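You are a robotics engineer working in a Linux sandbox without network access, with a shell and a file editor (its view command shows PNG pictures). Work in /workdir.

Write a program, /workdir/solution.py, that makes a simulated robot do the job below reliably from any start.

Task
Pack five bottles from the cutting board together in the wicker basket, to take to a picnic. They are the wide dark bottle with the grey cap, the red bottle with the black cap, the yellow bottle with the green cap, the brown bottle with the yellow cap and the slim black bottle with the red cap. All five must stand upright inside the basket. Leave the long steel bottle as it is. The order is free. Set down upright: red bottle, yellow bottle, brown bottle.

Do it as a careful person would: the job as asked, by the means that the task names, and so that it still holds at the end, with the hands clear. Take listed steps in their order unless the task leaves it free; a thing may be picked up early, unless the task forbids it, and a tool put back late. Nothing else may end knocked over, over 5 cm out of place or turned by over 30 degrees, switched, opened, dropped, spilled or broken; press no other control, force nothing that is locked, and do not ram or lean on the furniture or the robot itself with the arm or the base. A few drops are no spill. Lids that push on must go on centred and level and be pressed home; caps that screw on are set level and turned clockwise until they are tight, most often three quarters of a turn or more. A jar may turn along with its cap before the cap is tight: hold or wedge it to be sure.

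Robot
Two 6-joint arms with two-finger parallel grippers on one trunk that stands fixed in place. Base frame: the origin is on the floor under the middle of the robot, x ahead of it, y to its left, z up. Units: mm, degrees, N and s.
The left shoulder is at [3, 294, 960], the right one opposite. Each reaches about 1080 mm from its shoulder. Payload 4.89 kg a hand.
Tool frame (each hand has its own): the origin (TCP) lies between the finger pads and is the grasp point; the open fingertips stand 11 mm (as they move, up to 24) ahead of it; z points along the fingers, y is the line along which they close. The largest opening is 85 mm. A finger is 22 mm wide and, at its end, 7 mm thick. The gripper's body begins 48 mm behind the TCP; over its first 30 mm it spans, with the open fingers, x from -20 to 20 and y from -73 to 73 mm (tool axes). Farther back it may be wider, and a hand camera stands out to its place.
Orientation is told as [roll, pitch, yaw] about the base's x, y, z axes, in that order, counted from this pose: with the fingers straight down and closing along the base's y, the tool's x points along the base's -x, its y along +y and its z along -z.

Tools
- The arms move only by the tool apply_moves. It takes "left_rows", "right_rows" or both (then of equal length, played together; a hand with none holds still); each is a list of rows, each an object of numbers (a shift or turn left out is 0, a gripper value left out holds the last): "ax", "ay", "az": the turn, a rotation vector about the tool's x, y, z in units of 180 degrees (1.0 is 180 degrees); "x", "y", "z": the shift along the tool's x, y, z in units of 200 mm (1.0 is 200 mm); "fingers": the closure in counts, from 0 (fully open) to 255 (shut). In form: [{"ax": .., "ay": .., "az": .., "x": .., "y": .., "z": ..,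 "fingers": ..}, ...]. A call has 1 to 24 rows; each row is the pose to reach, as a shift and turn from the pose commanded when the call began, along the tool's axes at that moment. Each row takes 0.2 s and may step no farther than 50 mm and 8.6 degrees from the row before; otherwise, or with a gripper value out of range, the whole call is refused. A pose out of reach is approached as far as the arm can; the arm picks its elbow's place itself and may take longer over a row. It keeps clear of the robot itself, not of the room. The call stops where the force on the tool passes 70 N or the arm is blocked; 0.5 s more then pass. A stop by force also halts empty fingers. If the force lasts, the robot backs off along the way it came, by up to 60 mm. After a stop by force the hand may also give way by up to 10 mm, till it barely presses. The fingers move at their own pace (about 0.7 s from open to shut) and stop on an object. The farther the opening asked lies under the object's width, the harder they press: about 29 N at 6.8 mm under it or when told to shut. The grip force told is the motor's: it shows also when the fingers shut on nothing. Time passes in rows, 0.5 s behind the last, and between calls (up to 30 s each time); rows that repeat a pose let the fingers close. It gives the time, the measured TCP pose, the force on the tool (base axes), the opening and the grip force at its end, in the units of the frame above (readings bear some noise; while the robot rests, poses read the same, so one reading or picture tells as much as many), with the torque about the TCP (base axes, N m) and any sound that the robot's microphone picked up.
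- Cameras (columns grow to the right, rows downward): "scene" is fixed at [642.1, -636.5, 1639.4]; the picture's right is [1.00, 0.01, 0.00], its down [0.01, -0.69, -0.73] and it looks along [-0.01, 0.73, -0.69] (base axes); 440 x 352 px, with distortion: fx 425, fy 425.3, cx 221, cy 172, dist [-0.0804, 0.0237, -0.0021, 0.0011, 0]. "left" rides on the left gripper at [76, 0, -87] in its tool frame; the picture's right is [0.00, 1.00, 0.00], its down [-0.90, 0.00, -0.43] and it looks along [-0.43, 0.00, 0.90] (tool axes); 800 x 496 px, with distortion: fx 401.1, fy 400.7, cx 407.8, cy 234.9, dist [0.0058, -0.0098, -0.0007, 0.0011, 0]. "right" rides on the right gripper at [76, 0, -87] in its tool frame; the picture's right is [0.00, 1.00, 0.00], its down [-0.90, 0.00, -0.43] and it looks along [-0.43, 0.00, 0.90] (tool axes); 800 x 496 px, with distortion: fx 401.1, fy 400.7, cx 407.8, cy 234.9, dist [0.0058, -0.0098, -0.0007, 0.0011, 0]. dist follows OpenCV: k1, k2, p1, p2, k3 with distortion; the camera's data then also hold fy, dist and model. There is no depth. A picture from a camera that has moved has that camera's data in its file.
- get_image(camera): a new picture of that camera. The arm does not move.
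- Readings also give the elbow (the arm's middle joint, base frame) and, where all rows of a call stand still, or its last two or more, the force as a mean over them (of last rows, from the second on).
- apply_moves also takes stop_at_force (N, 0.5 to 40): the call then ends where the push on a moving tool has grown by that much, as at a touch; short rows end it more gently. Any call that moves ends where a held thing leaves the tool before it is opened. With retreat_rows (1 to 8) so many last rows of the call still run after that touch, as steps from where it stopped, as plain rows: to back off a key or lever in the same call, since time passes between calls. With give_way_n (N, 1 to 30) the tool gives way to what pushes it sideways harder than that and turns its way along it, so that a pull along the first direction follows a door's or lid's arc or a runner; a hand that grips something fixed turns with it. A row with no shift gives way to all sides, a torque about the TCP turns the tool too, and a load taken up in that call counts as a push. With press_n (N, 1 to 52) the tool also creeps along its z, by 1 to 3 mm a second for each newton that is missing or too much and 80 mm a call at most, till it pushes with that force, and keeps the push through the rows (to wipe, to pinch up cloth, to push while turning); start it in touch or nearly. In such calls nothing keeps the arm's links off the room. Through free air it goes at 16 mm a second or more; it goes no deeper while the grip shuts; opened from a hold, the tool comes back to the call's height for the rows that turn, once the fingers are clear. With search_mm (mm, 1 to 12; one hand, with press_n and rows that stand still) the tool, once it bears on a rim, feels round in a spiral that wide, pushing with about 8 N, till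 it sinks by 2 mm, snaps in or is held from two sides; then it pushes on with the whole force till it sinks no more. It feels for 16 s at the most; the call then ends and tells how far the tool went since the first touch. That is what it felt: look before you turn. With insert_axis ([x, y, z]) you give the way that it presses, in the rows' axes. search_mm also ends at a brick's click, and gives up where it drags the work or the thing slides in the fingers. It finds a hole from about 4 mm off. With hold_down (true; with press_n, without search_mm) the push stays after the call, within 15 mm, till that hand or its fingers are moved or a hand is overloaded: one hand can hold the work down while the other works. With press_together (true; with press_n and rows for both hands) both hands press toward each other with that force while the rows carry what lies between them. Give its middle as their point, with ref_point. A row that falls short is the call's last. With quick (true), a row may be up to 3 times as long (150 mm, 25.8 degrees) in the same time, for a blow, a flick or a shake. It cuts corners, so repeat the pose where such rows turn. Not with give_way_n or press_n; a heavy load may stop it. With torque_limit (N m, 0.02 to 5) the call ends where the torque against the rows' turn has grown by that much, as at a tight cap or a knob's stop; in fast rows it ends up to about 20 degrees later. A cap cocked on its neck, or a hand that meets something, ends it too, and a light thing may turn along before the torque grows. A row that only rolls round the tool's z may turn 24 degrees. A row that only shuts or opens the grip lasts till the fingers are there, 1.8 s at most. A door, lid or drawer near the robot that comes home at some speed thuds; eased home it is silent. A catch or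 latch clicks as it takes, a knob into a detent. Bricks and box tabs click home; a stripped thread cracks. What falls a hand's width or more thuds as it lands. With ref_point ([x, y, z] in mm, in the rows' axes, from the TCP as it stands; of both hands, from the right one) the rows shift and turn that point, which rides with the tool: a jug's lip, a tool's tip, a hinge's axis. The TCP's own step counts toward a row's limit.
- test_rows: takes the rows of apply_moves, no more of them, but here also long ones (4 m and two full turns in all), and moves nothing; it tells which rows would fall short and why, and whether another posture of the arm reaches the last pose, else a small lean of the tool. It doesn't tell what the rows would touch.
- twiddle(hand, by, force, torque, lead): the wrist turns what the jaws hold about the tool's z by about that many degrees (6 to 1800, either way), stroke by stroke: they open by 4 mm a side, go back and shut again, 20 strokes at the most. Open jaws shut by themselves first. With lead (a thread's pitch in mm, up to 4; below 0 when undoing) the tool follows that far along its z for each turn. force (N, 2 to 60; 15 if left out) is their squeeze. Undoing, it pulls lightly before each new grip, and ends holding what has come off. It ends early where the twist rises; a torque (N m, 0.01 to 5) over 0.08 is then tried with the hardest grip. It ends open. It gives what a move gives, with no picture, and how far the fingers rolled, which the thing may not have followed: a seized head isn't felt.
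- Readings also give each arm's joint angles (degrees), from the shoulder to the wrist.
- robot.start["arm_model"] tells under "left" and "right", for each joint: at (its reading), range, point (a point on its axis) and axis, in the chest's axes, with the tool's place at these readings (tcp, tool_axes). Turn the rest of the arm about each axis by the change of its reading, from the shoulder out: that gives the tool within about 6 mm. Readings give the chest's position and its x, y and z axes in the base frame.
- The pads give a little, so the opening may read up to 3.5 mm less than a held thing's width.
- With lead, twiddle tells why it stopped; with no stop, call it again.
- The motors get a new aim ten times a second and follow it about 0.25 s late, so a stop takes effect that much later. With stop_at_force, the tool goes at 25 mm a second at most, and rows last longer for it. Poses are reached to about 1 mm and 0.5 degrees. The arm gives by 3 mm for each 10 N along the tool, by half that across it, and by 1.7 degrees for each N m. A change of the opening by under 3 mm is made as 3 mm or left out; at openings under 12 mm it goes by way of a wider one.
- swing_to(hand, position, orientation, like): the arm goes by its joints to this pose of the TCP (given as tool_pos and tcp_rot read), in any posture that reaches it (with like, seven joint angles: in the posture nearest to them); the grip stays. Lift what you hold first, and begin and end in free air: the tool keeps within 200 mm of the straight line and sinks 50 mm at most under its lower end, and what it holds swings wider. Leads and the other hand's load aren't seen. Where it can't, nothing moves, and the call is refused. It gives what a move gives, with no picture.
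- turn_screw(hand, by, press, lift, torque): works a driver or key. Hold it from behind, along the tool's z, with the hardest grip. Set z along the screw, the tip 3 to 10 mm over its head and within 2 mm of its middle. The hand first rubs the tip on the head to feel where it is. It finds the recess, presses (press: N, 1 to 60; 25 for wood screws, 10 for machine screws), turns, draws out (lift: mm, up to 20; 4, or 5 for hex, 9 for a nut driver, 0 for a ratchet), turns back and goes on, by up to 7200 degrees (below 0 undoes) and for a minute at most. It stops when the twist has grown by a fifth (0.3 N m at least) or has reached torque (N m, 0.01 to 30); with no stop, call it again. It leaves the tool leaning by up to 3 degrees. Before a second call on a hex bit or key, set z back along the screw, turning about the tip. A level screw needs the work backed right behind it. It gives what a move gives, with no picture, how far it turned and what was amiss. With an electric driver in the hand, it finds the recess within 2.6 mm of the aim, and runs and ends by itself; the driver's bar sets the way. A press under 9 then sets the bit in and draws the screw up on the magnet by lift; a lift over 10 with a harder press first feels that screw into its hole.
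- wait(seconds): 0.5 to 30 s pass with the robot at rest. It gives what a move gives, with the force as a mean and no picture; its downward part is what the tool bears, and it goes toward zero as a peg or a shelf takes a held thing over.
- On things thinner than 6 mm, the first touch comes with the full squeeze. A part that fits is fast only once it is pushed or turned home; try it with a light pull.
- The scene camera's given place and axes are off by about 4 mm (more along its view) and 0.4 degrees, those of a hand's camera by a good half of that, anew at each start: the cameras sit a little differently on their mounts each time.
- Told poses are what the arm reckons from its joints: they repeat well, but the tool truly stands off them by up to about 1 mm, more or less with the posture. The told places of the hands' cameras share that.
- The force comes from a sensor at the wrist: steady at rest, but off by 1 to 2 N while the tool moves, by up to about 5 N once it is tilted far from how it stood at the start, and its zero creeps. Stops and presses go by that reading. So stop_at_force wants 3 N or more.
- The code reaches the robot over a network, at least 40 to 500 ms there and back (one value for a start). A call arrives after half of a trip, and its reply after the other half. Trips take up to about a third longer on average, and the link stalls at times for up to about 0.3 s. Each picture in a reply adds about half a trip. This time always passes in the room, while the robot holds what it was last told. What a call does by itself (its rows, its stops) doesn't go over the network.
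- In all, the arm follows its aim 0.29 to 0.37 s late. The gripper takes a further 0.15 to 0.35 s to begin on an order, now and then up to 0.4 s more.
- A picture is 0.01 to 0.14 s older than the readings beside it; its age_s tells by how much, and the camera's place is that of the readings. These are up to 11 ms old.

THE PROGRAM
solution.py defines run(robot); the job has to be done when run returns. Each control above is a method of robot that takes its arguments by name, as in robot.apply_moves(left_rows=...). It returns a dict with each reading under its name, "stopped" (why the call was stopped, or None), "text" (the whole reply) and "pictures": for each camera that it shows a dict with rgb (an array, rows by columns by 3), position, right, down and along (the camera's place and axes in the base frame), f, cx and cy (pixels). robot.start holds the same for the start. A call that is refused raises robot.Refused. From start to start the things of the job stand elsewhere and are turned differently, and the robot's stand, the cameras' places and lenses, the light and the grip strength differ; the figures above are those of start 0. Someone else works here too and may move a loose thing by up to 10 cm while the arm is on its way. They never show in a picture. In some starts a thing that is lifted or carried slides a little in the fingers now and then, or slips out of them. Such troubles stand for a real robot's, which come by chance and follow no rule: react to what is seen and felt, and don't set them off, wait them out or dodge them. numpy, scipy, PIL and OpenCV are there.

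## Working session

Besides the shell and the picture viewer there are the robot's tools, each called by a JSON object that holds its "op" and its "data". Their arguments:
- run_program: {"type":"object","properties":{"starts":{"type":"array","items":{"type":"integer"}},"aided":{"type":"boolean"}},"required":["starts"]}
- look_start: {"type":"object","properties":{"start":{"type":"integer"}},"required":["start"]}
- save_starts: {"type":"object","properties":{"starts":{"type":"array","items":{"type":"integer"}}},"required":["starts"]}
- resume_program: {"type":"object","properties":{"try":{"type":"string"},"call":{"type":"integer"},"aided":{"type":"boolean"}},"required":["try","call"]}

Start 0 reads:
clock: 0.0
left_tool_pos: [363.8, 134.6, 1169.9]
left_tcp_rot: [0.0, 0.0, 0.0]
left_wrist_force: [0.0, 0.0, 0.0]
left_ft_torque: [0.0, 0.0, 0.0]
left_width: 85.3
left_gripper_force: 0.0
left_joint angles: [24.4, -13.0, 0.0, 97.5, 84.5, 90.0, 24.4]
left_elbow: [-29.9, 453.0, 1374.0]
right_tool_pos: [427.5, -205.2, 1264.2]
right_tcp_rot: [-0.1, 0.0, 0.1]
right_wrist_force: [0.0, 0.0, 0.0]
right_ft_torque: [0.0, 0.0, 0.0]
right_width: 85.3
right_gripper_force: 0.1
right_joint angles: [12.0, -9.0, 0.0, 80.2, 71.2, 90.1, 11.9]
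right_elbow: [-6.9, -427.0, 1379.9]
chest position: [0.1, -0.0, 960.0]
chest axes: [[1.0, -0.0002, 0.0], [0.0002, 1.0, 0.0], [0.0, 0.0, 1.0]]
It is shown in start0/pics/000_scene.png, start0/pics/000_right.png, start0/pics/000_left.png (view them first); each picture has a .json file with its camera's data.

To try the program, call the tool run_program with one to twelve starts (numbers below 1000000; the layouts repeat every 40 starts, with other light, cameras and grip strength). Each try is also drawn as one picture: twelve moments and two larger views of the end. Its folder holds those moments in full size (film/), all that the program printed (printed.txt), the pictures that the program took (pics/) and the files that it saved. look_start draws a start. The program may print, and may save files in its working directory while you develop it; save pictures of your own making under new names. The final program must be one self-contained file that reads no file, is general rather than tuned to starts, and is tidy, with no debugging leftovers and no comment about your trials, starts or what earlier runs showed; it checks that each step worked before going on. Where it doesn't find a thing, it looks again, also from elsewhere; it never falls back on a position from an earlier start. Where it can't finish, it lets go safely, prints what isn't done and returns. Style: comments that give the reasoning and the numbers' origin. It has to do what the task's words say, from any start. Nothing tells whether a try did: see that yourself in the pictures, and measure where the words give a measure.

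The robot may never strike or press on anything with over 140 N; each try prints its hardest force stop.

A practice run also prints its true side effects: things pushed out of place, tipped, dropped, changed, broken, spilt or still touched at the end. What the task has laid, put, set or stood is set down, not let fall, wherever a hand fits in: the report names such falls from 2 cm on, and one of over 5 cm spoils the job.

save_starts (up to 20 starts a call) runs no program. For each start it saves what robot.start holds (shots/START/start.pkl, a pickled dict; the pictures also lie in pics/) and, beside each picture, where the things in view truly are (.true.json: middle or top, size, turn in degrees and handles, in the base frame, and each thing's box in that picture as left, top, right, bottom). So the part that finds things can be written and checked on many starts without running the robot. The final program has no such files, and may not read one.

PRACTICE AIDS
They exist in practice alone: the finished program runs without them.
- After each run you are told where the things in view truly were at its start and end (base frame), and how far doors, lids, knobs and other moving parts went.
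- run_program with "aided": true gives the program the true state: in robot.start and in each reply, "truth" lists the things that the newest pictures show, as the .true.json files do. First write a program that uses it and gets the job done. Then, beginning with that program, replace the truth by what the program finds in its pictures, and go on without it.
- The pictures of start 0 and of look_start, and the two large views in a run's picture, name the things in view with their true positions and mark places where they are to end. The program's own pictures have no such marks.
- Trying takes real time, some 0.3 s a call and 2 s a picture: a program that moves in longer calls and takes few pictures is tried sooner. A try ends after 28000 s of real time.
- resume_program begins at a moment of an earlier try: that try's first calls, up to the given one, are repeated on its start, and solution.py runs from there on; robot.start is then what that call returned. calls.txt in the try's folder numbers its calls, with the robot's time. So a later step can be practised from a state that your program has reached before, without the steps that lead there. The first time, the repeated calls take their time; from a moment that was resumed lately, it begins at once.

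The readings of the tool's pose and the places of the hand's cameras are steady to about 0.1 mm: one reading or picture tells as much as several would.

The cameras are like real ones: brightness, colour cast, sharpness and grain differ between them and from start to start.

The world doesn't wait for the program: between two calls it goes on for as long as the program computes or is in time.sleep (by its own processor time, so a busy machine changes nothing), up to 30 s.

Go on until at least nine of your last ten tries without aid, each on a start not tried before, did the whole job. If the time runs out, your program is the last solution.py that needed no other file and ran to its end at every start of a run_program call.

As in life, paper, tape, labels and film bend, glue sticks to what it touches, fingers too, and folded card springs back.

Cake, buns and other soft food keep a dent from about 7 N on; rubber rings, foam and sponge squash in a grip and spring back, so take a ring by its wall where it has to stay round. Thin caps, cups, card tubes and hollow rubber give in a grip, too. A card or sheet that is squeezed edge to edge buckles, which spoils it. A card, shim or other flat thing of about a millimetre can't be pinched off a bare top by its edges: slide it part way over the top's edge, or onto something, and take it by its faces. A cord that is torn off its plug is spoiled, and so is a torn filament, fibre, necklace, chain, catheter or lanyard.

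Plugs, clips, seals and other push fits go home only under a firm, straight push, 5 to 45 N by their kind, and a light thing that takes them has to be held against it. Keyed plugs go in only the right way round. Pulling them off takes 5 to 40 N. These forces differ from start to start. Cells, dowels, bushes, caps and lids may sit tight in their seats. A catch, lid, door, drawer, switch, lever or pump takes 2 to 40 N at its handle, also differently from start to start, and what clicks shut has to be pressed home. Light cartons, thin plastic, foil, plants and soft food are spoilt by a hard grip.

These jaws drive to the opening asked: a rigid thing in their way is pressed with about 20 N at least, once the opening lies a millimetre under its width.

```bash
cd /workdir; ls -laR . | head -50; cat start0/pics/*.json; nproc; free -g; python3 -c "import numpy, scipy, cv2, PIL; print(numpy.__version__, scipy.__version__, cv2.__version__, PIL.__version__)"; python3 --version; pip list 2>/dev/null
```

```text
.:
total 16
drwxr-xr-x  4 agent agent 4096 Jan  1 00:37 .
drwxr-xr-x 22 root  root  4096 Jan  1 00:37 ..
drwxr-xr-x  2 agent agent 4096 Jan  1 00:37 pics
drwxr-xr-x  3 agent agent 4096 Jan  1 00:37 start0

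./pics:
total 8
drwxr-xr-x 2 agent agent 4096 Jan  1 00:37 .
drwxr-xr-x 4 agent agent 4096 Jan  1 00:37 ..

./start0:
total 12
drwxr-xr-x 3 agent agent 4096 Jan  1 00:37 .
drwxr-xr-x 4 agent agent 4096 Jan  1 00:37 ..
drwxr-xr-x 2 agent agent 4096 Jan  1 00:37 pics

./start0/pics:
total 1288
drwxr-xr-x 2 agent agent   4096 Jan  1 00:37 .
drwxr-xr-x 3 agent agent   4096 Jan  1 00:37 ..
-rw-r--r-- 1 agent agent    274 Jan  1  1970 000_left.json
-rw-r--r-- 1 agent agent 546113 Jan  1  1970 000_left.png
-rw-r--r-- 1 agent agent    274 Jan  1  1970 000_right.json
-rw-r--r-- 1 agent agent 535258 Jan  1  1970 000_right.png
-rw-r--r-- 1 agent agent    274 Jan  1  1970 000_scene.json
-rw-r--r-- 1 agent agent 210396 Jan  1  1970 000_scene.png
{"position": [288.5, 135.2, 1255.6], "right": [0.0008, 1.0, -0.0005], "down": [0.9024, -0.0006, 0.4309], "along": [0.4309, -0.0007, -0.9024], "f": 401.1, "cx": 407.8, "cy": 234.9, "fy": 400.7, "dist": [0.0058, -0.0098, -0.0007, 0.0011, 0], "model": "radial", "age_s": 0.024}{"position": [351.5, -205.2, 1351.3], "right": [-0.0021, 1.0, -0.0021], "down": [0.9023, 0.0028, 0.4311], "along": [0.4311, -0.001, -0.9023], "f": 401.1, "cx": 407.8, "cy": 234.9, "fy": 400.7, "dist": [0.0058, -0.0098, -0.0007, 0.0011, 0], "model": "radial", "age_s": 0.053}{"position": [642.1, -636.5, 1639.4], "right": [0.9999, 0.0122, 0.0], "down": [0.0084, -0.6851, -0.7284], "along": [-0.0089, 0.7283, -0.6852], "f": 425.0, "cx": 221.0, "cy": 172.0, "fy": 425.3, "dist": [-0.0804, 0.0237, -0.0021, 0.0011, 0], "model": "radial", "age_s": 0.05}2
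               total        used        free      shared  buff/cache   available
Mem:               3           0           3           0           0           3
Swap:              0           0           0
2.3.5 1.16.1 4.12.0 12.3.0
Python 3.13.15
```

View /workdir/start0/pics/000_scene.png

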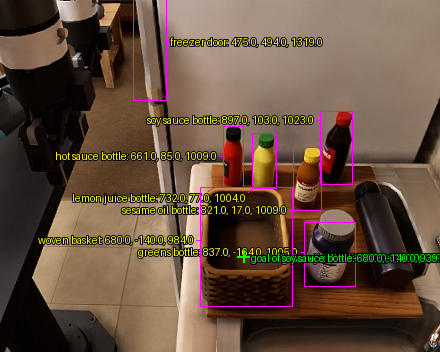

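View /workdir/start0/pics/000_right.png

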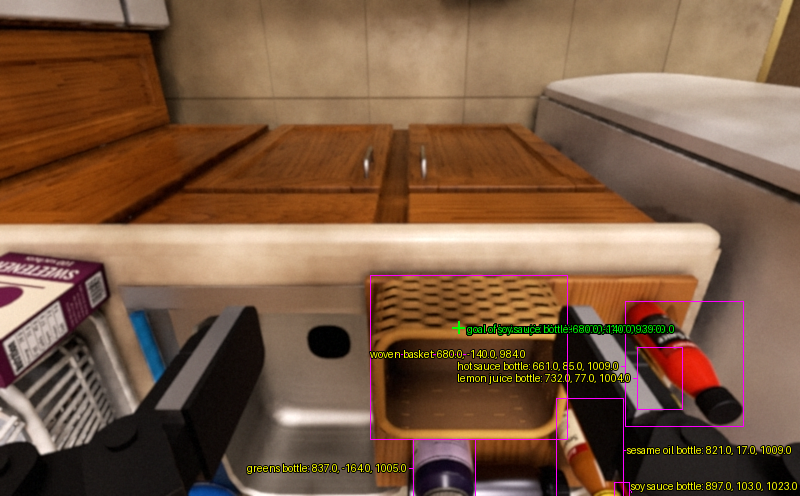

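View /workdir/start0/pics/000_left.png

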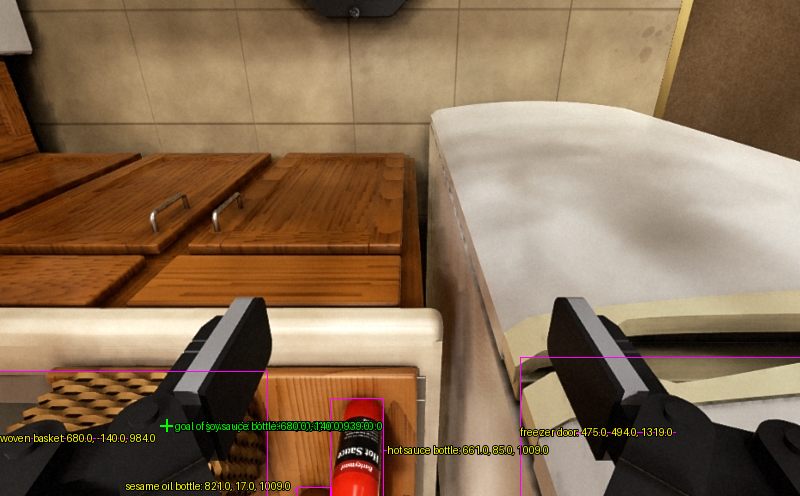

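{"op": "save_starts", "data": {"starts": [0,1,2,3,4,5,6,7,8,9,10,11,12,13,14,15,16,17,18,19]}}

```text
shots/0: start.pkl, pics/000_scene.true.json, pics/000_right.true.json, pics/000_left.true.json
shots/1: start.pkl, pics/000_scene.true.json, pics/000_right.true.json, pics/000_left.true.json
shots/2: start.pkl, pics/000_scene.true.json, pics/000_right.true.json, pics/000_left.true.json
shots/3: start.pkl, pics/000_scene.true.json, pics/000_right.true.json, pics/000_left.true.json
shots/4: start.pkl, pics/000_scene.true.json, pics/000_right.true.json, pics/000_left.true.json
shots/5: start.pkl, pics/000_scene.true.json, pics/000_right.true.json, pics/000_left.true.json
shots/6: start.pkl, pics/000_scene.true.json, pics/000_right.true.json, pics/000_left.true.json
shots/7: start.pkl, pics/000_scene.true.json, pics/000_right.true.json, pics/000_left.true.json
shots/8: start.pkl, pics/000_scene.true.json, pics/000_right.true.json, pics/000_left.true.json
shots/9: start.pkl, pics/000_scene.true.json, pics/000_right.true.json, pics/000_left.true.json
shots/10: start.pkl, pics/000_scene.true.json, pics/000_right.true.json, pics/000_left.true.json
shots/11: start.pkl, pics/000_scene.true.json, pics/000_right.true.json, pics/000_left.true.json
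shots/12: start.pkl, pics/000_scene.true.json, pics/000_right.true.json, pics/000_left.true.json
shots/13: start.pkl, pics/000_scene.true.json, pics/000_right.true.json, pics/000_left.true.json
shots/14: start.pkl, pics/000_scene.true.json, pics/000_right.true.json, pics/000_left.true.json
shots/15: start.pkl, pics/000_scene.true.json, pics/000_right.true.json, pics/000_left.true.json
shots/16: start.pkl, pics/000_scene.true.json, pics/000_right.true.json, pics/000_left.true.json
shots/17: start.pkl, pics/000_scene.true.json, pics/000_right.true.json, pics/000_left.true.json
shots/18: start.pkl, pics/000_scene.true.json, pics/000_right.true.json, pics/000_left.true.json
shots/19: start.pkl, pics/000_scene.true.json, pics/000_right.true.json, pics/000_left.true.json
```

```bash
cd /workdir; ls shots/0 shots/0/pics; cat shots/0/pics/000_scene.true.json; echo; python3 -c "
import pickle
d=pickle.load(open('shots/0/start.pkl','rb'))
for k,v in d.items():
    if k=='pictures':
        for c,p in v.items(): print(c,{kk:(vv.shape if kk=='rgb' else vv) for kk,vv in p.items()})
    else: print(k,':',v)
"
```

```text
shots/0:
pics
start.pkl

shots/0/pics:
000_left.json
000_left.png
000_left.true.json
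000_right.json
000_right.png
000_right.true.json
000_scene.json
000_scene.png
000_scene.true.json
{"time_s": 0.0, "things": [{"name": "greens bottle", "centre": [837.0, -164.0, 1005.0], "size": [74.0, 74.0, 143.0], "yaw": 128.0, "tilt": 0, "foot_top_z": [933.0, 1077.0], "box": [304, 222, 355, 286]}, {"name": "woven basket", "top": [680.0, -140.0, 939.0], "size": [186.0, 136.0], "yaw": -90.0}, {"name": "hot sauce bottle", "centre": [661.0, 85.0, 1009.0], "size": [44.0, 44.0, 150.0], "yaw": -96.0, "tilt": 0, "foot_top_z": [934.0, 1084.0], "box": [223, 126, 243, 187]}, {"name": "lemon juice bottle", "centre": [732.0, 77.0, 1004.0], "size": [50.0, 50.0, 140.0], "yaw": 173.0, "tilt": 0, "foot_top_z": [934.0, 1074.0], "box": [252, 133, 276, 188]}, {"name": "sesame oil bottle", "centre": [821.0, 17.0, 1009.0], "size": [48.0, 48.0, 150.0], "yaw": -1.0, "tilt": 0, "foot_top_z": [934.0, 1084.0], "box": [293, 147, 321, 210]}, {"name": "soy sauce bottle", "centre": [897.0, 103.0, 1023.0], "size": [56.0, 56.0, 180.0], "yaw": -96.0, "tilt": 0, "foot_top_z": [933.0, 1114.0], "box": [320, 111, 352, 184]}, {"name": "woven basket", "centre": [680.0, -140.0, 984.0], "size": [196.0, 146.0, 100.0], "yaw": -90.0, "tilt": 0, "foot_top_z": [934.0, 1034.0], "box": [200, 187, 292, 306]}, {"name": "freezer door", "centre": [475.0, 494.0, 1319.0], "handles": [[449.0, 652.0, 1107.0]], "moves": "turns", "axis": [0.0, 0.0, 1.0], "pivot": [475.0, 214.0, 0.0], "now": 0.0, "shut_open": [0.0, 115.0], "box": [133, -14, 166, 100]}]}
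stopped : None
text : clock: 0.0
left_tool_pos: [363.8, 134.6, 1169.9]
left_tcp_rot: [0.0, 0.0, 0.0]
left_wrist_force: [0.0, 0.0, 0.0]
left_ft_torque: [0.0, 0.0, 0.0]
left_width: 85.3
left_gripper_force: 0.0
left_joint angles: [24.4, -13.0, 0.0, 97.5, 84.5, 90.0, 24.4]
left_elbow: [-29.9, 453.0, 1374.0]
right_tool_pos: [427.5, -205.2, 1264.2]
right_tcp_rot: [-0.1, 0.0, 0.1]
right_wrist_force: [0.0, 0.0, 0.0]
right_ft_torque: [0.0, 0.0, 0.0]
right_width: 85.3
right_gripper_force: 0.1
right_joint angles: [12.0, -9.0, 0.0, 80.2, 71.2, 90.1, 11.9]
right_elbow: [-6.9, -427.0, 1379.9]
chest position: [0.1, -0.0, 960.0]
chest axes: [[1.0, -0.0002, 0.0], [0.0002, 1.0, 0.0], [0.0, 0.0, 1.0]]
clock : 0.0
left_tool_pos : [363.8, 134.6, 1169.9]
left_tcp_rot : [0.0, 0.0, 0.0]
left_wrist_force : [0.0, 0.0, 0.0]
left_ft_torque : [0.0, 0.0, 0.0]
left_width : 85.3
left_gripper_force : 0.0
left_joint angles : [24.4, -13.0, 0.0, 97.5, 84.5, 90.0, 24.4]
left_elbow : [-29.9, 453.0, 1374.0]
right_tool_pos : [427.5, -205.2, 1264.2]
right_tcp_rot : [-0.1, 0.0, 0.1]
right_wrist_force : [0.0, 0.0, 0.0]
right_ft_torque : [0.0, 0.0, 0.0]
right_width : 85.3
right_gripper_force : 0.1
right_joint angles : [12.0, -9.0, 0.0, 80.2, 71.2, 90.1, 11.9]
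right_elbow : [-6.9, -427.0, 1379.9]
chest position : [0.1, -0.0, 960.0]
chest axes : [[1.0, -0.0002, 0.0], [0.0002, 1.0, 0.0], [0.0, 0.0, 1.0]]
scene {'position': array([ 642.1, -636.5, 1639.4]), 'right': array([0.9999, 0.0122, 0.    ]), 'down': array([ 0.0084, -0.6851, -0.7284]), 'along': array([-0.0089,  0.7283, -0.6852]), 'f': 425.0, 'cx': 221.0, 'cy': 172.0, 'fy': 425.3, 'dist': array([-0.0804,  0.0237, -0.0021,  0.0011,  0.    ]), 'model': 'radial', 'age_s': 0.05, 'rgb': (352, 440, 3)}
right {'position': array([ 351.5, -205.2, 1351.3]), 'right': array([-0.0021,  1.    , -0.0021]), 'down': array([0.9023, 0.0028, 0.4311]), 'along': array([ 0.4311, -0.001 , -0.9023]), 'f': 401.1, 'cx': 407.8, 'cy': 234.9, 'fy': 400.7, 'dist': array([ 0.0058, -0.0098, -0.0007,  0.0011,  0.    ]), 'model': 'radial', 'age_s': 0.053, 'rgb': (496, 800, 3)}
left {'position': array([ 288.5,  135.2, 1255.6]), 'right': array([ 8.e-04,  1.e+00, -5.e-04]), 'down': array([ 9.024e-01, -6.000e-04,  4.309e-01]), 'along': array([ 4.309e-01, -7.000e-04, -9.024e-01]), 'f': 401.1, 'cx': 407.8, 'cy': 234.9, 'fy': 400.7, 'dist': array([ 0.0058, -0.0098, -0.0007,  0.0011,  0.    ]), 'model': 'radial', 'age_s': 0.024, 'rgb': (496, 800, 3)}
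arm_model : {'left': {'at': [24.44, -12.99, 0.0, 97.49, 84.5, 89.98, 24.42], 'range': [[-170.0, 170.0], [-95.0, 112.0], [0.0, 0.0], [2.0, 164.0], [-66.0, 273.0], [-170.0, 170.0], [-175.0, 175.0]], 'point': [[60.0, 420.0, 0.0], [2.9, 294.4, 0.0], [2.9, 294.4, 0.0], [-29.9, 453.2, 414.1], [325.4, 291.7, 451.7], [272.8, 176.1, 451.7], [363.9, 134.7, 351.8]], 'axis': [[0.0, 0.0, -1.0], [0.4137, 0.9104, 0.0], [0.0, 0.0, 0.0], [0.4137, 0.9104, 0.0], [-0.4137, -0.9104, 0.0], [0.9104, -0.4137, 0.0002], [0.0, 0.0004, 1.0]], 'slides': [False, False, False, False, False, False, False], 'tcp': [363.9, 134.6, 209.7], 'tool_axes': [[-1.0, 0.0002, 0.0], [0.0002, 1.0, -0.0004], [0.0, -0.0004, -1.0]]}, 'right': {'at': [12.02, -9.03, 0.0, 80.2, 71.17, 90.09, 11.87], 'range': [[-170.0, 170.0], [-95.0, 112.0], [0.0, 0.0], [2.0, 164.0], [-66.0, 273.0], [-170.0, 170.0], [-175.0, 175.0]], 'point': [[60.0, -420.0, 0.0], [31.3, -285.0, 0.0], [31.3, -285.0, 0.0], [-6.7, -427.1, 419.7], [356.1, -349.8, 546.3], [329.7, -225.6, 546.3], [427.5, -204.9, 446.3]], 'axis': [[0.0, 0.0, 1.0], [-0.2083, 0.9781, 0.0], [0.0, 0.0, 0.0], [-0.2083, 0.9781, 0.0], [0.2083, -0.9781, 0.0], [-0.9781, -0.2083, 0.0], [0.0003, -0.0015, -1.0]], 'slides': [False, False, False, False, False, False, False], 'tcp': [427.6, -205.1, 304.2], 'tool_axes': [[-1.0, -0.0026, -0.0003], [-0.0026, 1.0, -0.0015], [0.0003, -0.0015, -1.0]]}}
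```

```bash
cd /workdir; mkdir -p dev; cat > dev/list.py <<'E'
import json,pickle,sys,glob,numpy as np
for s in sorted(int(x.split('/')[-1]) for x in glob.glob('shots/*')):
    d=pickle.load(open(f'shots/{s}/start.pkl','rb'))
    T={}
    for c in ['scene','left','right']:
        for t in json.load(open(f'shots/{s}/pics/000_{c}.true.json'))['things']:
            if 'centre' in t: T[t['name']]=t
    print(s,'cam',d['pictures']['scene']['position'],'L',d['left_tool_pos'],d['left_tcp_rot'],'R',d['right_tool_pos'],d['right_tcp_rot'],d['chest position'])
    for n,t in T.items(): print('    ',n,t['centre'],t.get('size'),t.get('yaw'),t.get('foot_top_z'))
E
python3 dev/list.py
python3 - <<'E'
import cv2,numpy as np,pickle
ims=[]
for s in range(20):
    d=pickle.load(open(f'/workdir/shots/{s}/start.pkl','rb'))
    im=d['pictures']['scene']['rgb'][:,:,::-1].copy(); cv2.putText(im,str(s),(5,25),0,0.8,(0,255,0),2); ims.append(im)
for k in range(2):
    a=ims[k*10:k*10+10]+[np.zeros_like(ims[0])]*2
    cv2.imwrite(f'/workdir/dev/m{k}.png',np.vstack([np.hstack(a[i*4:i*4+4]) for i in range(3)]))
E
```

```text
0 cam [ 642.1 -636.5 1639.4] L [363.8, 134.6, 1169.9] [0.0, 0.0, 0.0] R [427.5, -205.2, 1264.2] [-0.1, 0.0, 0.1] [0.1, -0.0, 960.0]
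     greens bottle [837.0, -164.0, 1005.0] [74.0, 74.0, 143.0] 128.0 [933.0, 1077.0]
     hot sauce bottle [661.0, 85.0, 1009.0] [44.0, 44.0, 150.0] -96.0 [934.0, 1084.0]
     lemon juice bottle [732.0, 77.0, 1004.0] [50.0, 50.0, 140.0] 173.0 [934.0, 1074.0]
     sesame oil bottle [821.0, 17.0, 1009.0] [48.0, 48.0, 150.0] -1.0 [934.0, 1084.0]
     soy sauce bottle [897.0, 103.0, 1023.0] [56.0, 56.0, 180.0] -96.0 [933.0, 1114.0]
     woven basket [680.0, -140.0, 984.0] [196.0, 146.0, 100.0] -90.0 [934.0, 1034.0]
     freezer door [475.0, 494.0, 1319.0] None None None
1 cam [ 665.2 -654.1 1537. ] L [400.7, 253.8, 1244.0] [0.0, 0.0, 0.0] R [529.1, -184.8, 1186.0] [0.0, 0.0, 0.0] [-0.1, 0.0, 959.8]
     greens bottle [834.0, 11.0, 1005.0] [74.0, 74.0, 143.0] 33.0 [933.0, 1077.0]
     hot sauce bottle [712.0, 96.0, 1009.0] [44.0, 44.0, 150.0] -160.0 [934.0, 1084.0]
     lemon juice bottle [645.0, 145.0, 1004.0] [50.0, 50.0, 140.0] -90.0 [934.0, 1074.0]
     sesame oil bottle [794.0, 114.0, 1009.0] [48.0, 48.0, 150.0] 165.0 [934.0, 1084.0]
     soy sauce bottle [879.0, 124.0, 1023.0] [56.0, 56.0, 180.0] 16.0 [933.0, 1114.0]
     woven basket [680.0, -90.0, 984.0] [196.0, 146.0, 100.0] -90.0 [934.0, 1034.0]
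     freezer door [475.0, 544.0, 1319.0] None None None
     greens bottle cap [835.0, 11.0, 1072.0] [59.0, 59.0, 16.0] 33.0 [1064.0, 1080.0]
     cutting board [810.0, -8.0, 926.0] [405.0, 400.0, 16.0] -90.0 [917.0, 934.0]
2 cam [ 508.7 -693.8 1535.5] L [365.1, 131.2, 1264.0] [0.0, 0.0, 0.0] R [495.6, -261.7, 1224.9] [0.0, 0.0, 0.0] [-0.1, 0.1, 959.9]
     greens bottle [826.0, -171.0, 1005.0] [74.0, 74.0, 143.0] -10.0 [934.0, 1077.0]
     hot sauce bottle [824.0, 92.0, 1009.0] [44.0, 44.0, 150.0] -91.0 [934.0, 1084.0]
     lemon juice bottle [637.0, 52.0, 1004.0] [50.0, 50.0, 140.0] -96.0 [934.0, 1074.0]
     sesame oil bottle [763.0, 168.0, 1009.0] [48.0, 48.0, 150.0] 167.0 [934.0, 1084.0]
     soy sauce bottle [859.0, 17.0, 1024.0] [56.0, 56.0, 180.0] 102.0 [933.0, 1114.0]
     woven basket [680.0, -90.0, 984.0] [196.0, 146.0, 100.0] -90.0 [934.0, 1034.0]
     greens bottle cap [826.0, -171.0, 1072.0] [59.0, 59.0, 16.0] -10.0 [1064.0, 1080.0]
     sweetener box [614.0, -595.0, 992.0] [115.0, 52.0, 155.0] -98.0 [914.0, 1069.0]
     freezer door [475.0, 544.0, 1319.0] None None None
3 cam [ 505.9 -775.3 1842.8] L [360.7, 143.3, 1219.1] [0.0, 0.0, 0.0] R [372.9, -615.6, 1193.8] [0.0, 0.0, 0.0] [-0.0, 0.1, 960.1]
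     greens bottle [852.0, -139.0, 1005.0] [74.0, 74.0, 143.0] -169.0 [933.0, 1077.0]
     hot sauce bottle [868.0, 144.0, 1009.0] [44.0, 44.0, 150.0] -31.0 [933.0, 1084.0]
     lemon juice bottle [693.0, 76.0, 1004.0] [50.0, 50.0, 140.0] 10.0 [934.0, 1074.0]
     sesame oil bottle [773.0, 83.0, 1009.0] [48.0, 48.0, 150.0] 171.0 [934.0, 1084.0]
     soy sauce bottle [858.0, -4.0, 1024.0] [56.0, 56.0, 180.0] -106.0 [933.0, 1114.0]
     sweetener box [614.0, -595.0, 992.0] [115.0, 52.0, 155.0] -98.0 [914.0, 1069.0]
     kitchen timer dial [452.0, -910.0, 953.0] None None None
     kitchen timer [452.0, -910.0, 927.0] [70.0, 70.0, 26.0] -90.0 [914.0, 941.0]
     pasta server [704.0, -744.0, 996.0] [387.0, 72.0, 22.0] -88.0 [914.0, 1078.0]
     dish soap spray bottle [525.0, -953.0, 1056.0] [92.0, 96.0, 285.0] -152.0 [914.0, 1199.0]
     freezer door [475.0, 544.0, 1319.0] None None None
4 cam [ 522.6 -620.7 1559.4] L [413.8, 231.5, 1210.6] [0.0, 0.0, 0.0] R [522.0, -204.3, 1202.5] [0.0, 0.0, 0.0] [-0.0, 0.1, 960.1]
     greens bottle [845.0, -133.0, 1005.0] [74.0, 74.0, 143.0] 155.0 [933.0, 1077.0]
     hot sauce bottle [862.0, 6.0, 1009.0] [44.0, 44.0, 150.0] -76.0 [933.0, 1084.0]
     lemon juice bottle [809.0, 156.0, 1004.0] [50.0, 50.0, 140.0] -111.0 [934.0, 1074.0]
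     sesame oil bottle [670.0, 132.0, 1009.0] [48.0, 48.0, 150.0] 83.0 [934.0, 1084.0]
     soy sauce bottle [795.0, 77.0, 1024.0] [56.0, 56.0, 180.0] 88.0 [934.0, 1114.0]
     woven basket [680.0, -90.0, 984.0] [196.0, 146.0, 100.0] -90.0 [934.0, 1034.0]
     freezer door [475.0, 544.0, 1319.0] None None None
     greens bottle cap [845.0, -133.0, 1072.0] [59.0, 59.0, 16.0] 155.0 [1064.0, 1080.0]
     cutting board [810.0, -8.0, 926.0] [405.0, 400.0, 16.0] -90.0 [917.0, 934.0]
5 cam [ 583.7 -404.2 1710.8] L [437.4, 183.2, 1198.3] [0.0, 0.0, 0.0] R [452.3, -143.9, 1229.9] [0.0, 0.1, -0.1] [0.0, 0.1, 959.9]
     greens bottle [840.0, -102.0, 1005.0] [74.0, 74.0, 143.0] 107.0 [933.0, 1077.0]
     hot sauce bottle [673.0, 122.0, 1009.0] [44.0, 44.0, 150.0] -76.0 [934.0, 1084.0]
     lemon juice bottle [659.0, 206.0, 1004.0] [50.0, 50.0, 140.0] 13.0 [934.0, 1074.0]
     sesame oil bottle [868.0, 162.0, 1009.0] [48.0, 48.0, 150.0] -11.0 [933.0, 1084.0]
     soy sauce bottle [832.0, 69.0, 1024.0] [56.0, 56.0, 180.0] 47.0 [934.0, 1114.0]
     woven basket [680.0, -40.0, 984.0] [196.0, 146.0, 100.0] -90.0 [934.0, 1034.0]
     greens bottle cap [840.0, -102.0, 1072.0] [59.0, 59.0, 16.0] 107.0 [1064.0, 1080.0]
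     freezer door [475.0, 594.0, 1319.0] None None None
6 cam [ 617.9 -422.6 1743.1] L [424.2, 211.2, 1251.3] [0.0, 0.1, 0.0] R [526.7, -191.9, 1187.3] [0.0, 0.1, -0.1] [0.2, -0.0, 960.0]
     greens bottle [829.0, -33.0, 1005.0] [74.0, 74.0, 143.0] 89.0 [934.0, 1077.0]
     hot sauce bottle [645.0, 110.0, 1009.0] [44.0, 44.0, 150.0] -90.0 [934.0, 1084.0]
     lemon juice bottle [645.0, 195.0, 1004.0] [50.0, 50.0, 140.0] -90.0 [934.0, 1074.0]
     sesame oil bottle [860.0, 154.0, 1009.0] [48.0, 48.0, 150.0] -132.0 [933.0, 1084.0]
     soy sauce bottle [770.0, 202.0, 1024.0] [56.0, 56.0, 180.0] -7.0 [934.0, 1114.0]
     woven basket [680.0, -40.0, 984.0] [196.0, 146.0, 100.0] -90.0 [934.0, 1034.0]
     greens bottle cap [830.0, -33.0, 1072.0] [59.0, 59.0, 16.0] 89.0 [1064.0, 1080.0]
     freezer door [475.0, 594.0, 1319.0] None None None
     sweetener box [614.0, -545.0, 992.0] [115.0, 52.0, 155.0] -98.0 [914.0, 1069.0]
7 cam [ 682.9 -516.  1765.4] L [349.9, 168.4, 1237.0] [0.0, 0.0, 0.1] R [507.4, -238.7, 1230.6] [0.0, 0.0, 0.0] [-0.0, 0.0, 960.0]
     greens bottle [858.0, -180.0, 1005.0] [74.0, 74.0, 143.0] 77.0 [933.0, 1077.0]
     hot sauce bottle [685.0, 16.0, 1009.0] [44.0, 44.0, 150.0] -173.0 [934.0, 1084.0]
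     lemon juice bottle [868.0, 82.0, 1004.0] [50.0, 50.0, 140.0] -111.0 [933.0, 1074.0]
     sesame oil bottle [648.0, 112.0, 1009.0] [48.0, 48.0, 150.0] -96.0 [934.0, 1084.0]
     soy sauce bottle [816.0, -50.0, 1024.0] [56.0, 56.0, 180.0] 128.0 [934.0, 1114.0]
     woven basket [680.0, -140.0, 984.0] [196.0, 146.0, 100.0] -90.0 [934.0, 1034.0]
     freezer door [475.0, 494.0, 1319.0] None None None
     greens bottle cap [859.0, -180.0, 1072.0] [59.0, 59.0, 16.0] 77.0 [1064.0, 1080.0]
8 cam [ 749.6 -547.  1702.3] L [370.9, 113.9, 1208.2] [0.1, 0.1, 0.0] R [428.4, -202.9, 1246.6] [0.0, 0.0, 0.0] [-0.1, -0.0, 960.1]
     greens bottle [821.0, -81.0, 1005.0] [74.0, 74.0, 143.0] 15.0 [934.0, 1077.0]
     hot sauce bottle [665.0, 12.0, 1009.0] [44.0, 44.0, 150.0] 148.0 [934.0, 1084.0]
     lemon juice bottle [645.0, 95.0, 1004.0] [50.0, 50.0, 140.0] -90.0 [934.0, 1074.0]
     sesame oil bottle [759.0, 50.0, 1009.0] [48.0, 48.0, 150.0] 145.0 [934.0, 1084.0]
     soy sauce bottle [858.0, 34.0, 1024.0] [56.0, 56.0, 180.0] 34.0 [933.0, 1114.0]
     woven basket [680.0, -140.0, 984.0] [196.0, 146.0, 100.0] -90.0 [934.0, 1034.0]
     freezer door [475.0, 494.0, 1319.0] None None None
     greens bottle cap [822.0, -81.0, 1072.0] [59.0, 59.0, 16.0] 15.0 [1064.0, 1080.0]
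9 cam [ 680.  -518.3 1686.2] L [408.8, 240.4, 1196.0] [0.0, -0.1, 0.0] R [365.2, -131.2, 1266.2] [0.1, -0.1, 0.0] [-0.1, 0.1, 960.0]
     greens bottle [848.0, -104.0, 1005.0] [74.0, 74.0, 143.0] -67.0 [933.0, 1077.0]
     hot sauce bottle [645.0, 60.0, 1009.0] [44.0, 44.0, 150.0] -90.0 [934.0, 1084.0]
     lemon juice bottle [646.0, 152.0, 1004.0] [50.0, 50.0, 140.0] 52.0 [934.0, 1074.0]
     sesame oil bottle [735.0, 135.0, 1009.0] [48.0, 48.0, 150.0] -90.0 [934.0, 1084.0]
     soy sauce bottle [813.0, -5.0, 1024.0] [56.0, 56.0, 180.0] 172.0 [934.0, 1114.0]
     freezer door [475.0, 544.0, 1319.0] None None None
     woven basket [680.0, -90.0, 984.0] [196.0, 146.0, 100.0] -90.0 [934.0, 1034.0]
10 cam [  311.4 -1020.4  2056.3] L [421.2, 217.7, 1194.2] [-0.1, 0.0, 0.0] R [378.7, -595.6, 1254.4] [0.0, 0.0, 0.0] [0.1, -0.2, 959.9]
     greens bottle [817.0, -120.0, 1005.0] [74.0, 74.0, 143.0] -160.0 [934.0, 1077.0]
     hot sauce bottle [829.0, 172.0, 1009.0] [44.0, 44.0, 150.0] -121.0 [934.0, 1084.0]
     lemon juice bottle [669.0, 189.0, 1004.0] [50.0, 50.0, 140.0] 96.0 [934.0, 1074.0]
     sesame oil bottle [857.0, 64.0, 1009.0] [48.0, 48.0, 150.0] 116.0 [933.0, 1084.0]
     soy sauce bottle [751.0, 154.0, 1024.0] [56.0, 56.0, 180.0] -99.0 [934.0, 1114.0]
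     dish soap trigger [512.0, -878.0, 1143.0] None None None
     sweetener box [614.0, -545.0, 992.0] [115.0, 52.0, 155.0] -98.0 [914.0, 1069.0]
     freezer door [475.0, 594.0, 1319.0] None None None
     kitchen timer dial [452.0, -860.0, 953.0] None None None
     dish soap spray bottle [525.0, -903.0, 1056.0] [92.0, 96.0, 285.0] -152.0 [914.0, 1199.0]
     kitchen timer [452.0, -860.0, 927.0] [70.0, 70.0, 26.0] -90.0 [914.0, 941.0]
     woven basket [680.0, -40.0, 984.0] [196.0, 146.0, 100.0] -90.0 [934.0, 1034.0]
     pasta server [704.0, -694.0, 996.0] [387.0, 72.0, 22.0] -88.0 [914.0, 1078.0]
11 cam [ 384.8 -929.5 1649.1] L [433.6, 193.1, 1188.2] [0.0, -0.1, 0.0] R [380.0, -590.5, 1263.1] [0.0, 0.0, 0.0] [-0.0, -0.2, 960.1]
     greens bottle [847.0, -101.0, 1005.0] [74.0, 74.0, 143.0] -113.0 [933.0, 1077.0]
     hot sauce bottle [822.0, 204.0, 1009.0] [44.0, 44.0, 150.0] -9.0 [934.0, 1084.0]
     lemon juice bottle [635.0, 103.0, 1004.0] [50.0, 50.0, 140.0] -88.0 [934.0, 1074.0]
     sesame oil bottle [659.0, 212.0, 1009.0] [48.0, 48.0, 150.0] 163.0 [934.0, 1084.0]
     soy sauce bottle [849.0, 111.0, 1024.0] [56.0, 56.0, 180.0] 18.0 [933.0, 1114.0]
     dish soap trigger [512.0, -878.0, 1143.0] None None None
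     sweetener box [614.0, -545.0, 992.0] [115.0, 52.0, 155.0] -98.0 [914.0, 1069.0]
     woven basket [680.0, -40.0, 984.0] [196.0, 146.0, 100.0] -90.0 [934.0, 1034.0]
     kitchen timer dial [452.0, -861.0, 953.0] None None None
     freezer door [475.0, 594.0, 1319.0] None None None
     dish soap spray bottle [525.0, -903.0, 1056.0] [92.0, 96.0, 285.0] -152.0 [914.0, 1199.0]
     kitchen timer [452.0, -860.0, 927.0] [70.0, 70.0, 26.0] -90.0 [914.0, 941.0]
     pasta server [704.0, -694.0, 996.0] [387.0, 72.0, 22.0] -88.0 [914.0, 1078.0]
12 cam [ 413.3 -985.3 1681.2] L [424.1, 214.0, 1263.0] [0.0, 0.3, 0.1] R [349.4, -633.5, 1257.0] [0.0, -0.1, 0.0] [0.2, -0.2, 959.9]
     greens bottle [884.0, -200.0, 1005.0] [74.0, 74.0, 143.0] 6.0 [933.0, 1077.0]
     hot sauce bottle [695.0, 10.0, 1009.0] [44.0, 44.0, 150.0] -90.0 [934.0, 1084.0]
     lemon juice bottle [698.0, 110.0, 1004.0] [50.0, 50.0, 140.0] 3.0 [934.0, 1074.0]
     sesame oil bottle [862.0, -13.0, 1009.0] [48.0, 48.0, 150.0] -159.0 [934.0, 1084.0]
     soy sauce bottle [941.0, 117.0, 1023.0] [56.0, 56.0, 180.0] -4.0 [933.0, 1114.0]
     freezer door [525.0, 494.0, 1319.0] None None None
     sweetener box [664.0, -645.0, 992.0] [115.0, 52.0, 155.0] -98.0 [914.0, 1069.0]
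     dish soap trigger [562.0, -978.0, 1143.0] None None None
13 cam [ 757.8 -455.8 1695.5] L [412.5, 234.4, 1164.8] [0.0, 0.0, 0.0] R [528.7, -188.3, 1186.3] [0.0, 0.0, -0.1] [-0.1, 0.1, 959.9]
     greens bottle [840.0, -70.0, 1005.0] [74.0, 74.0, 143.0] 113.0 [933.0, 1077.0]
     hot sauce bottle [641.0, 211.0, 1009.0] [44.0, 44.0, 150.0] -83.0 [934.0, 1084.0]
     lemon juice bottle [842.0, 167.0, 1004.0] [50.0, 50.0, 140.0] -135.0 [933.0, 1074.0]
     sesame oil bottle [735.0, 185.0, 1009.0] [48.0, 48.0, 150.0] -90.0 [934.0, 1084.0]
     soy sauce bottle [837.0, 47.0, 1024.0] [56.0, 56.0, 180.0] -167.0 [934.0, 1114.0]
     woven basket [680.0, -40.0, 984.0] [196.0, 146.0, 100.0] -90.0 [934.0, 1034.0]
     greens bottle cap [841.0, -70.0, 1072.0] [59.0, 59.0, 16.0] 113.0 [1064.0, 1080.0]
     freezer door [475.0, 594.0, 1319.0] None None None
     sweetener box [614.0, -545.0, 992.0] [115.0, 52.0, 155.0] -98.0 [914.0, 1069.0]
     cutting board [810.0, 42.0, 926.0] [405.0, 400.0, 16.0] -90.0 [917.0, 934.0]
14 cam [ 537.6 -803.6 1836.9] L [430.0, 200.1, 1187.3] [0.0, 0.0, 0.0] R [533.1, -172.8, 1163.6] [0.0, 0.0, 0.0] [0.1, 0.1, 959.8]
     greens bottle [837.0, -86.0, 1005.0] [74.0, 74.0, 143.0] 100.0 [933.0, 1077.0]
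     hot sauce bottle [815.0, 137.0, 1009.0] [44.0, 44.0, 150.0] 109.0 [934.0, 1084.0]
     lemon juice bottle [654.0, 123.0, 1004.0] [50.0, 50.0, 140.0] -100.0 [934.0, 1074.0]
     sesame oil bottle [737.0, 155.0, 1009.0] [48.0, 48.0, 150.0] 99.0 [934.0, 1084.0]
     soy sauce bottle [813.0, 24.0, 1024.0] [56.0, 56.0, 180.0] 28.0 [934.0, 1114.0]
     woven basket [680.0, -90.0, 984.0] [196.0, 146.0, 100.0] -90.0 [934.0, 1034.0]
     greens bottle cap [838.0, -86.0, 1072.0] [59.0, 59.0, 16.0] 100.0 [1064.0, 1080.0]
     freezer door [475.0, 544.0, 1319.0] None None None
     cutting board [810.0, -8.0, 926.0] [405.0, 400.0, 16.0] -90.0 [917.0, 934.0]
15 cam [ 525.9 -470.3 1712.4] L [412.1, 234.6, 1178.2] [0.0, 0.0, 0.0] R [516.5, -216.8, 1216.0] [0.0, 0.0, 0.0] [-0.2, -0.1, 960.1]
     greens bottle [842.0, 57.0, 1005.0] [74.0, 74.0, 143.0] -159.0 [933.0, 1077.0]
     hot sauce bottle [645.0, 60.0, 1009.0] [44.0, 44.0, 150.0] -90.0 [934.0, 1084.0]
     lemon juice bottle [645.0, 166.0, 1004.0] [50.0, 50.0, 140.0] 131.0 [934.0, 1074.0]
     sesame oil bottle [735.0, 135.0, 1009.0] [48.0, 48.0, 150.0] -90.0 [934.0, 1084.0]
     soy sauce bottle [839.0, -70.0, 1024.0] [56.0, 56.0, 180.0] -138.0 [933.0, 1114.0]
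     woven basket [680.0, -90.0, 984.0] [196.0, 146.0, 100.0] -90.0 [934.0, 1034.0]
     freezer door [475.0, 544.0, 1319.0] None None None
     greens bottle cap [843.0, 57.0, 1072.0] [59.0, 59.0, 16.0] -159.0 [1064.0, 1080.0]
16 cam [ 567.3 -563.  1605.9] L [435.5, 185.9, 1199.4] [0.1, 0.1, -0.2] R [524.9, -196.6, 1174.2] [0.0, 0.0, 0.0] [0.1, 0.1, 960.1]
     greens bottle [828.0, -149.0, 1005.0] [74.0, 74.0, 143.0] 174.0 [934.0, 1077.0]
     hot sauce bottle [645.0, 60.0, 1009.0] [44.0, 44.0, 150.0] -90.0 [934.0, 1084.0]
     lemon juice bottle [647.0, 125.0, 1004.0] [50.0, 50.0, 140.0] 0.0 [934.0, 1074.0]
     sesame oil bottle [778.0, 140.0, 1009.0] [48.0, 48.0, 150.0] 144.0 [934.0, 1084.0]
     soy sauce bottle [841.0, 21.0, 1024.0] [56.0, 56.0, 180.0] 174.0 [934.0, 1114.0]
     woven basket [680.0, -90.0, 984.0] [196.0, 146.0, 100.0] -90.0 [934.0, 1034.0]
     greens bottle cap [828.0, -149.0, 1072.0] [59.0, 59.0, 16.0] 174.0 [1064.0, 1080.0]
     freezer door [475.0, 544.0, 1319.0] None None None
     cutting board [810.0, -8.0, 926.0] [405.0, 400.0, 16.0] -90.0 [917.0, 934.0]
     sweetener box [614.0, -595.0, 992.0] [115.0, 52.0, 155.0] -98.0 [914.0, 1069.0]
17 cam [ 284.8 -585.8 1907.2] L [484.7, 281.2, 1237.0] [0.0, 0.0, 0.0] R [378.0, -592.7, 1221.7] [0.0, 0.0, -0.1] [-0.1, -0.0, 960.0]
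     greens bottle [890.0, -77.0, 1005.0] [74.0, 74.0, 143.0] -156.0 [933.0, 1077.0]
     hot sauce bottle [823.0, 148.0, 1009.0] [44.0, 44.0, 150.0] -87.0 [934.0, 1084.0]
     lemon juice bottle [892.0, 91.0, 1004.0] [50.0, 50.0, 140.0] -67.0 [933.0, 1074.0]
     sesame oil bottle [685.0, 216.0, 1009.0] [48.0, 48.0, 150.0] -6.0 [934.0, 1084.0]
     soy sauce bottle [826.0, 219.0, 1024.0] [56.0, 56.0, 180.0] 18.0 [934.0, 1114.0]
     freezer door [525.0, 594.0, 1319.0] None None None
     sweetener box [664.0, -545.0, 992.0] [115.0, 52.0, 155.0] -98.0 [914.0, 1069.0]
     kitchen timer dial [502.0, -861.0, 953.0] None None None
     kitchen timer [502.0, -860.0, 927.0] [70.0, 70.0, 26.0] -90.0 [914.0, 941.0]
     dish soap spray bottle [575.0, -903.0, 1056.0] [92.0, 96.0, 285.0] -152.0 [914.0, 1199.0]
18 cam [ 551.5 -545.7 1749.3] L [354.7, 158.1, 1214.0] [-0.1, -0.2, -0.1] R [485.7, -280.4, 1254.9] [0.0, 0.1, -0.1] [-0.1, 0.1, 960.0]
     greens bottle [835.0, -203.0, 1005.0] [74.0, 74.0, 143.0] -175.0 [933.0, 1077.0]
     hot sauce bottle [679.0, 10.0, 1009.0] [44.0, 44.0, 150.0] 154.0 [934.0, 1084.0]
     lemon juice bottle [812.0, 52.0, 1004.0] [50.0, 50.0, 140.0] 172.0 [934.0, 1074.0]
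     sesame oil bottle [735.0, 85.0, 1009.0] [48.0, 48.0, 150.0] -90.0 [934.0, 1084.0]
     soy sauce bottle [830.0, -33.0, 1024.0] [56.0, 56.0, 180.0] 149.0 [934.0, 1114.0]
     woven basket [680.0, -140.0, 984.0] [196.0, 146.0, 100.0] -90.0 [934.0, 1034.0]
     freezer door [475.0, 494.0, 1319.0] None None None
     greens bottle cap [835.0, -203.0, 1072.0] [59.0, 59.0, 16.0] -175.0 [1064.0, 1080.0]
19 cam [ 399.6 -422.3 1699.1] L [428.7, 202.2, 1170.1] [0.0, 0.0, 0.0] R [434.9, -190.6, 1239.4] [0.0, -0.1, 0.0] [0.1, 0.0, 960.1]
     greens bottle [845.0, -71.0, 1005.0] [74.0, 74.0, 143.0] 95.0 [933.0, 1077.0]
     hot sauce bottle [729.0, 96.0, 1009.0] [44.0, 44.0, 150.0] 86.0 [934.0, 1084.0]
     lemon juice bottle [844.0, 154.0, 1004.0] [50.0, 50.0, 140.0] -34.0 [933.0, 1074.0]
     sesame oil bottle [633.0, 134.0, 1009.0] [48.0, 48.0, 150.0] 179.0 [934.0, 1084.0]
     soy sauce bottle [830.0, 21.0, 1024.0] [56.0, 56.0, 180.0] -28.0 [934.0, 1114.0]
     freezer door [475.0, 544.0, 1319.0] None None None
     woven basket [680.0, -90.0, 984.0] [196.0, 146.0, 100.0] -90.0 [934.0, 1034.0]
```

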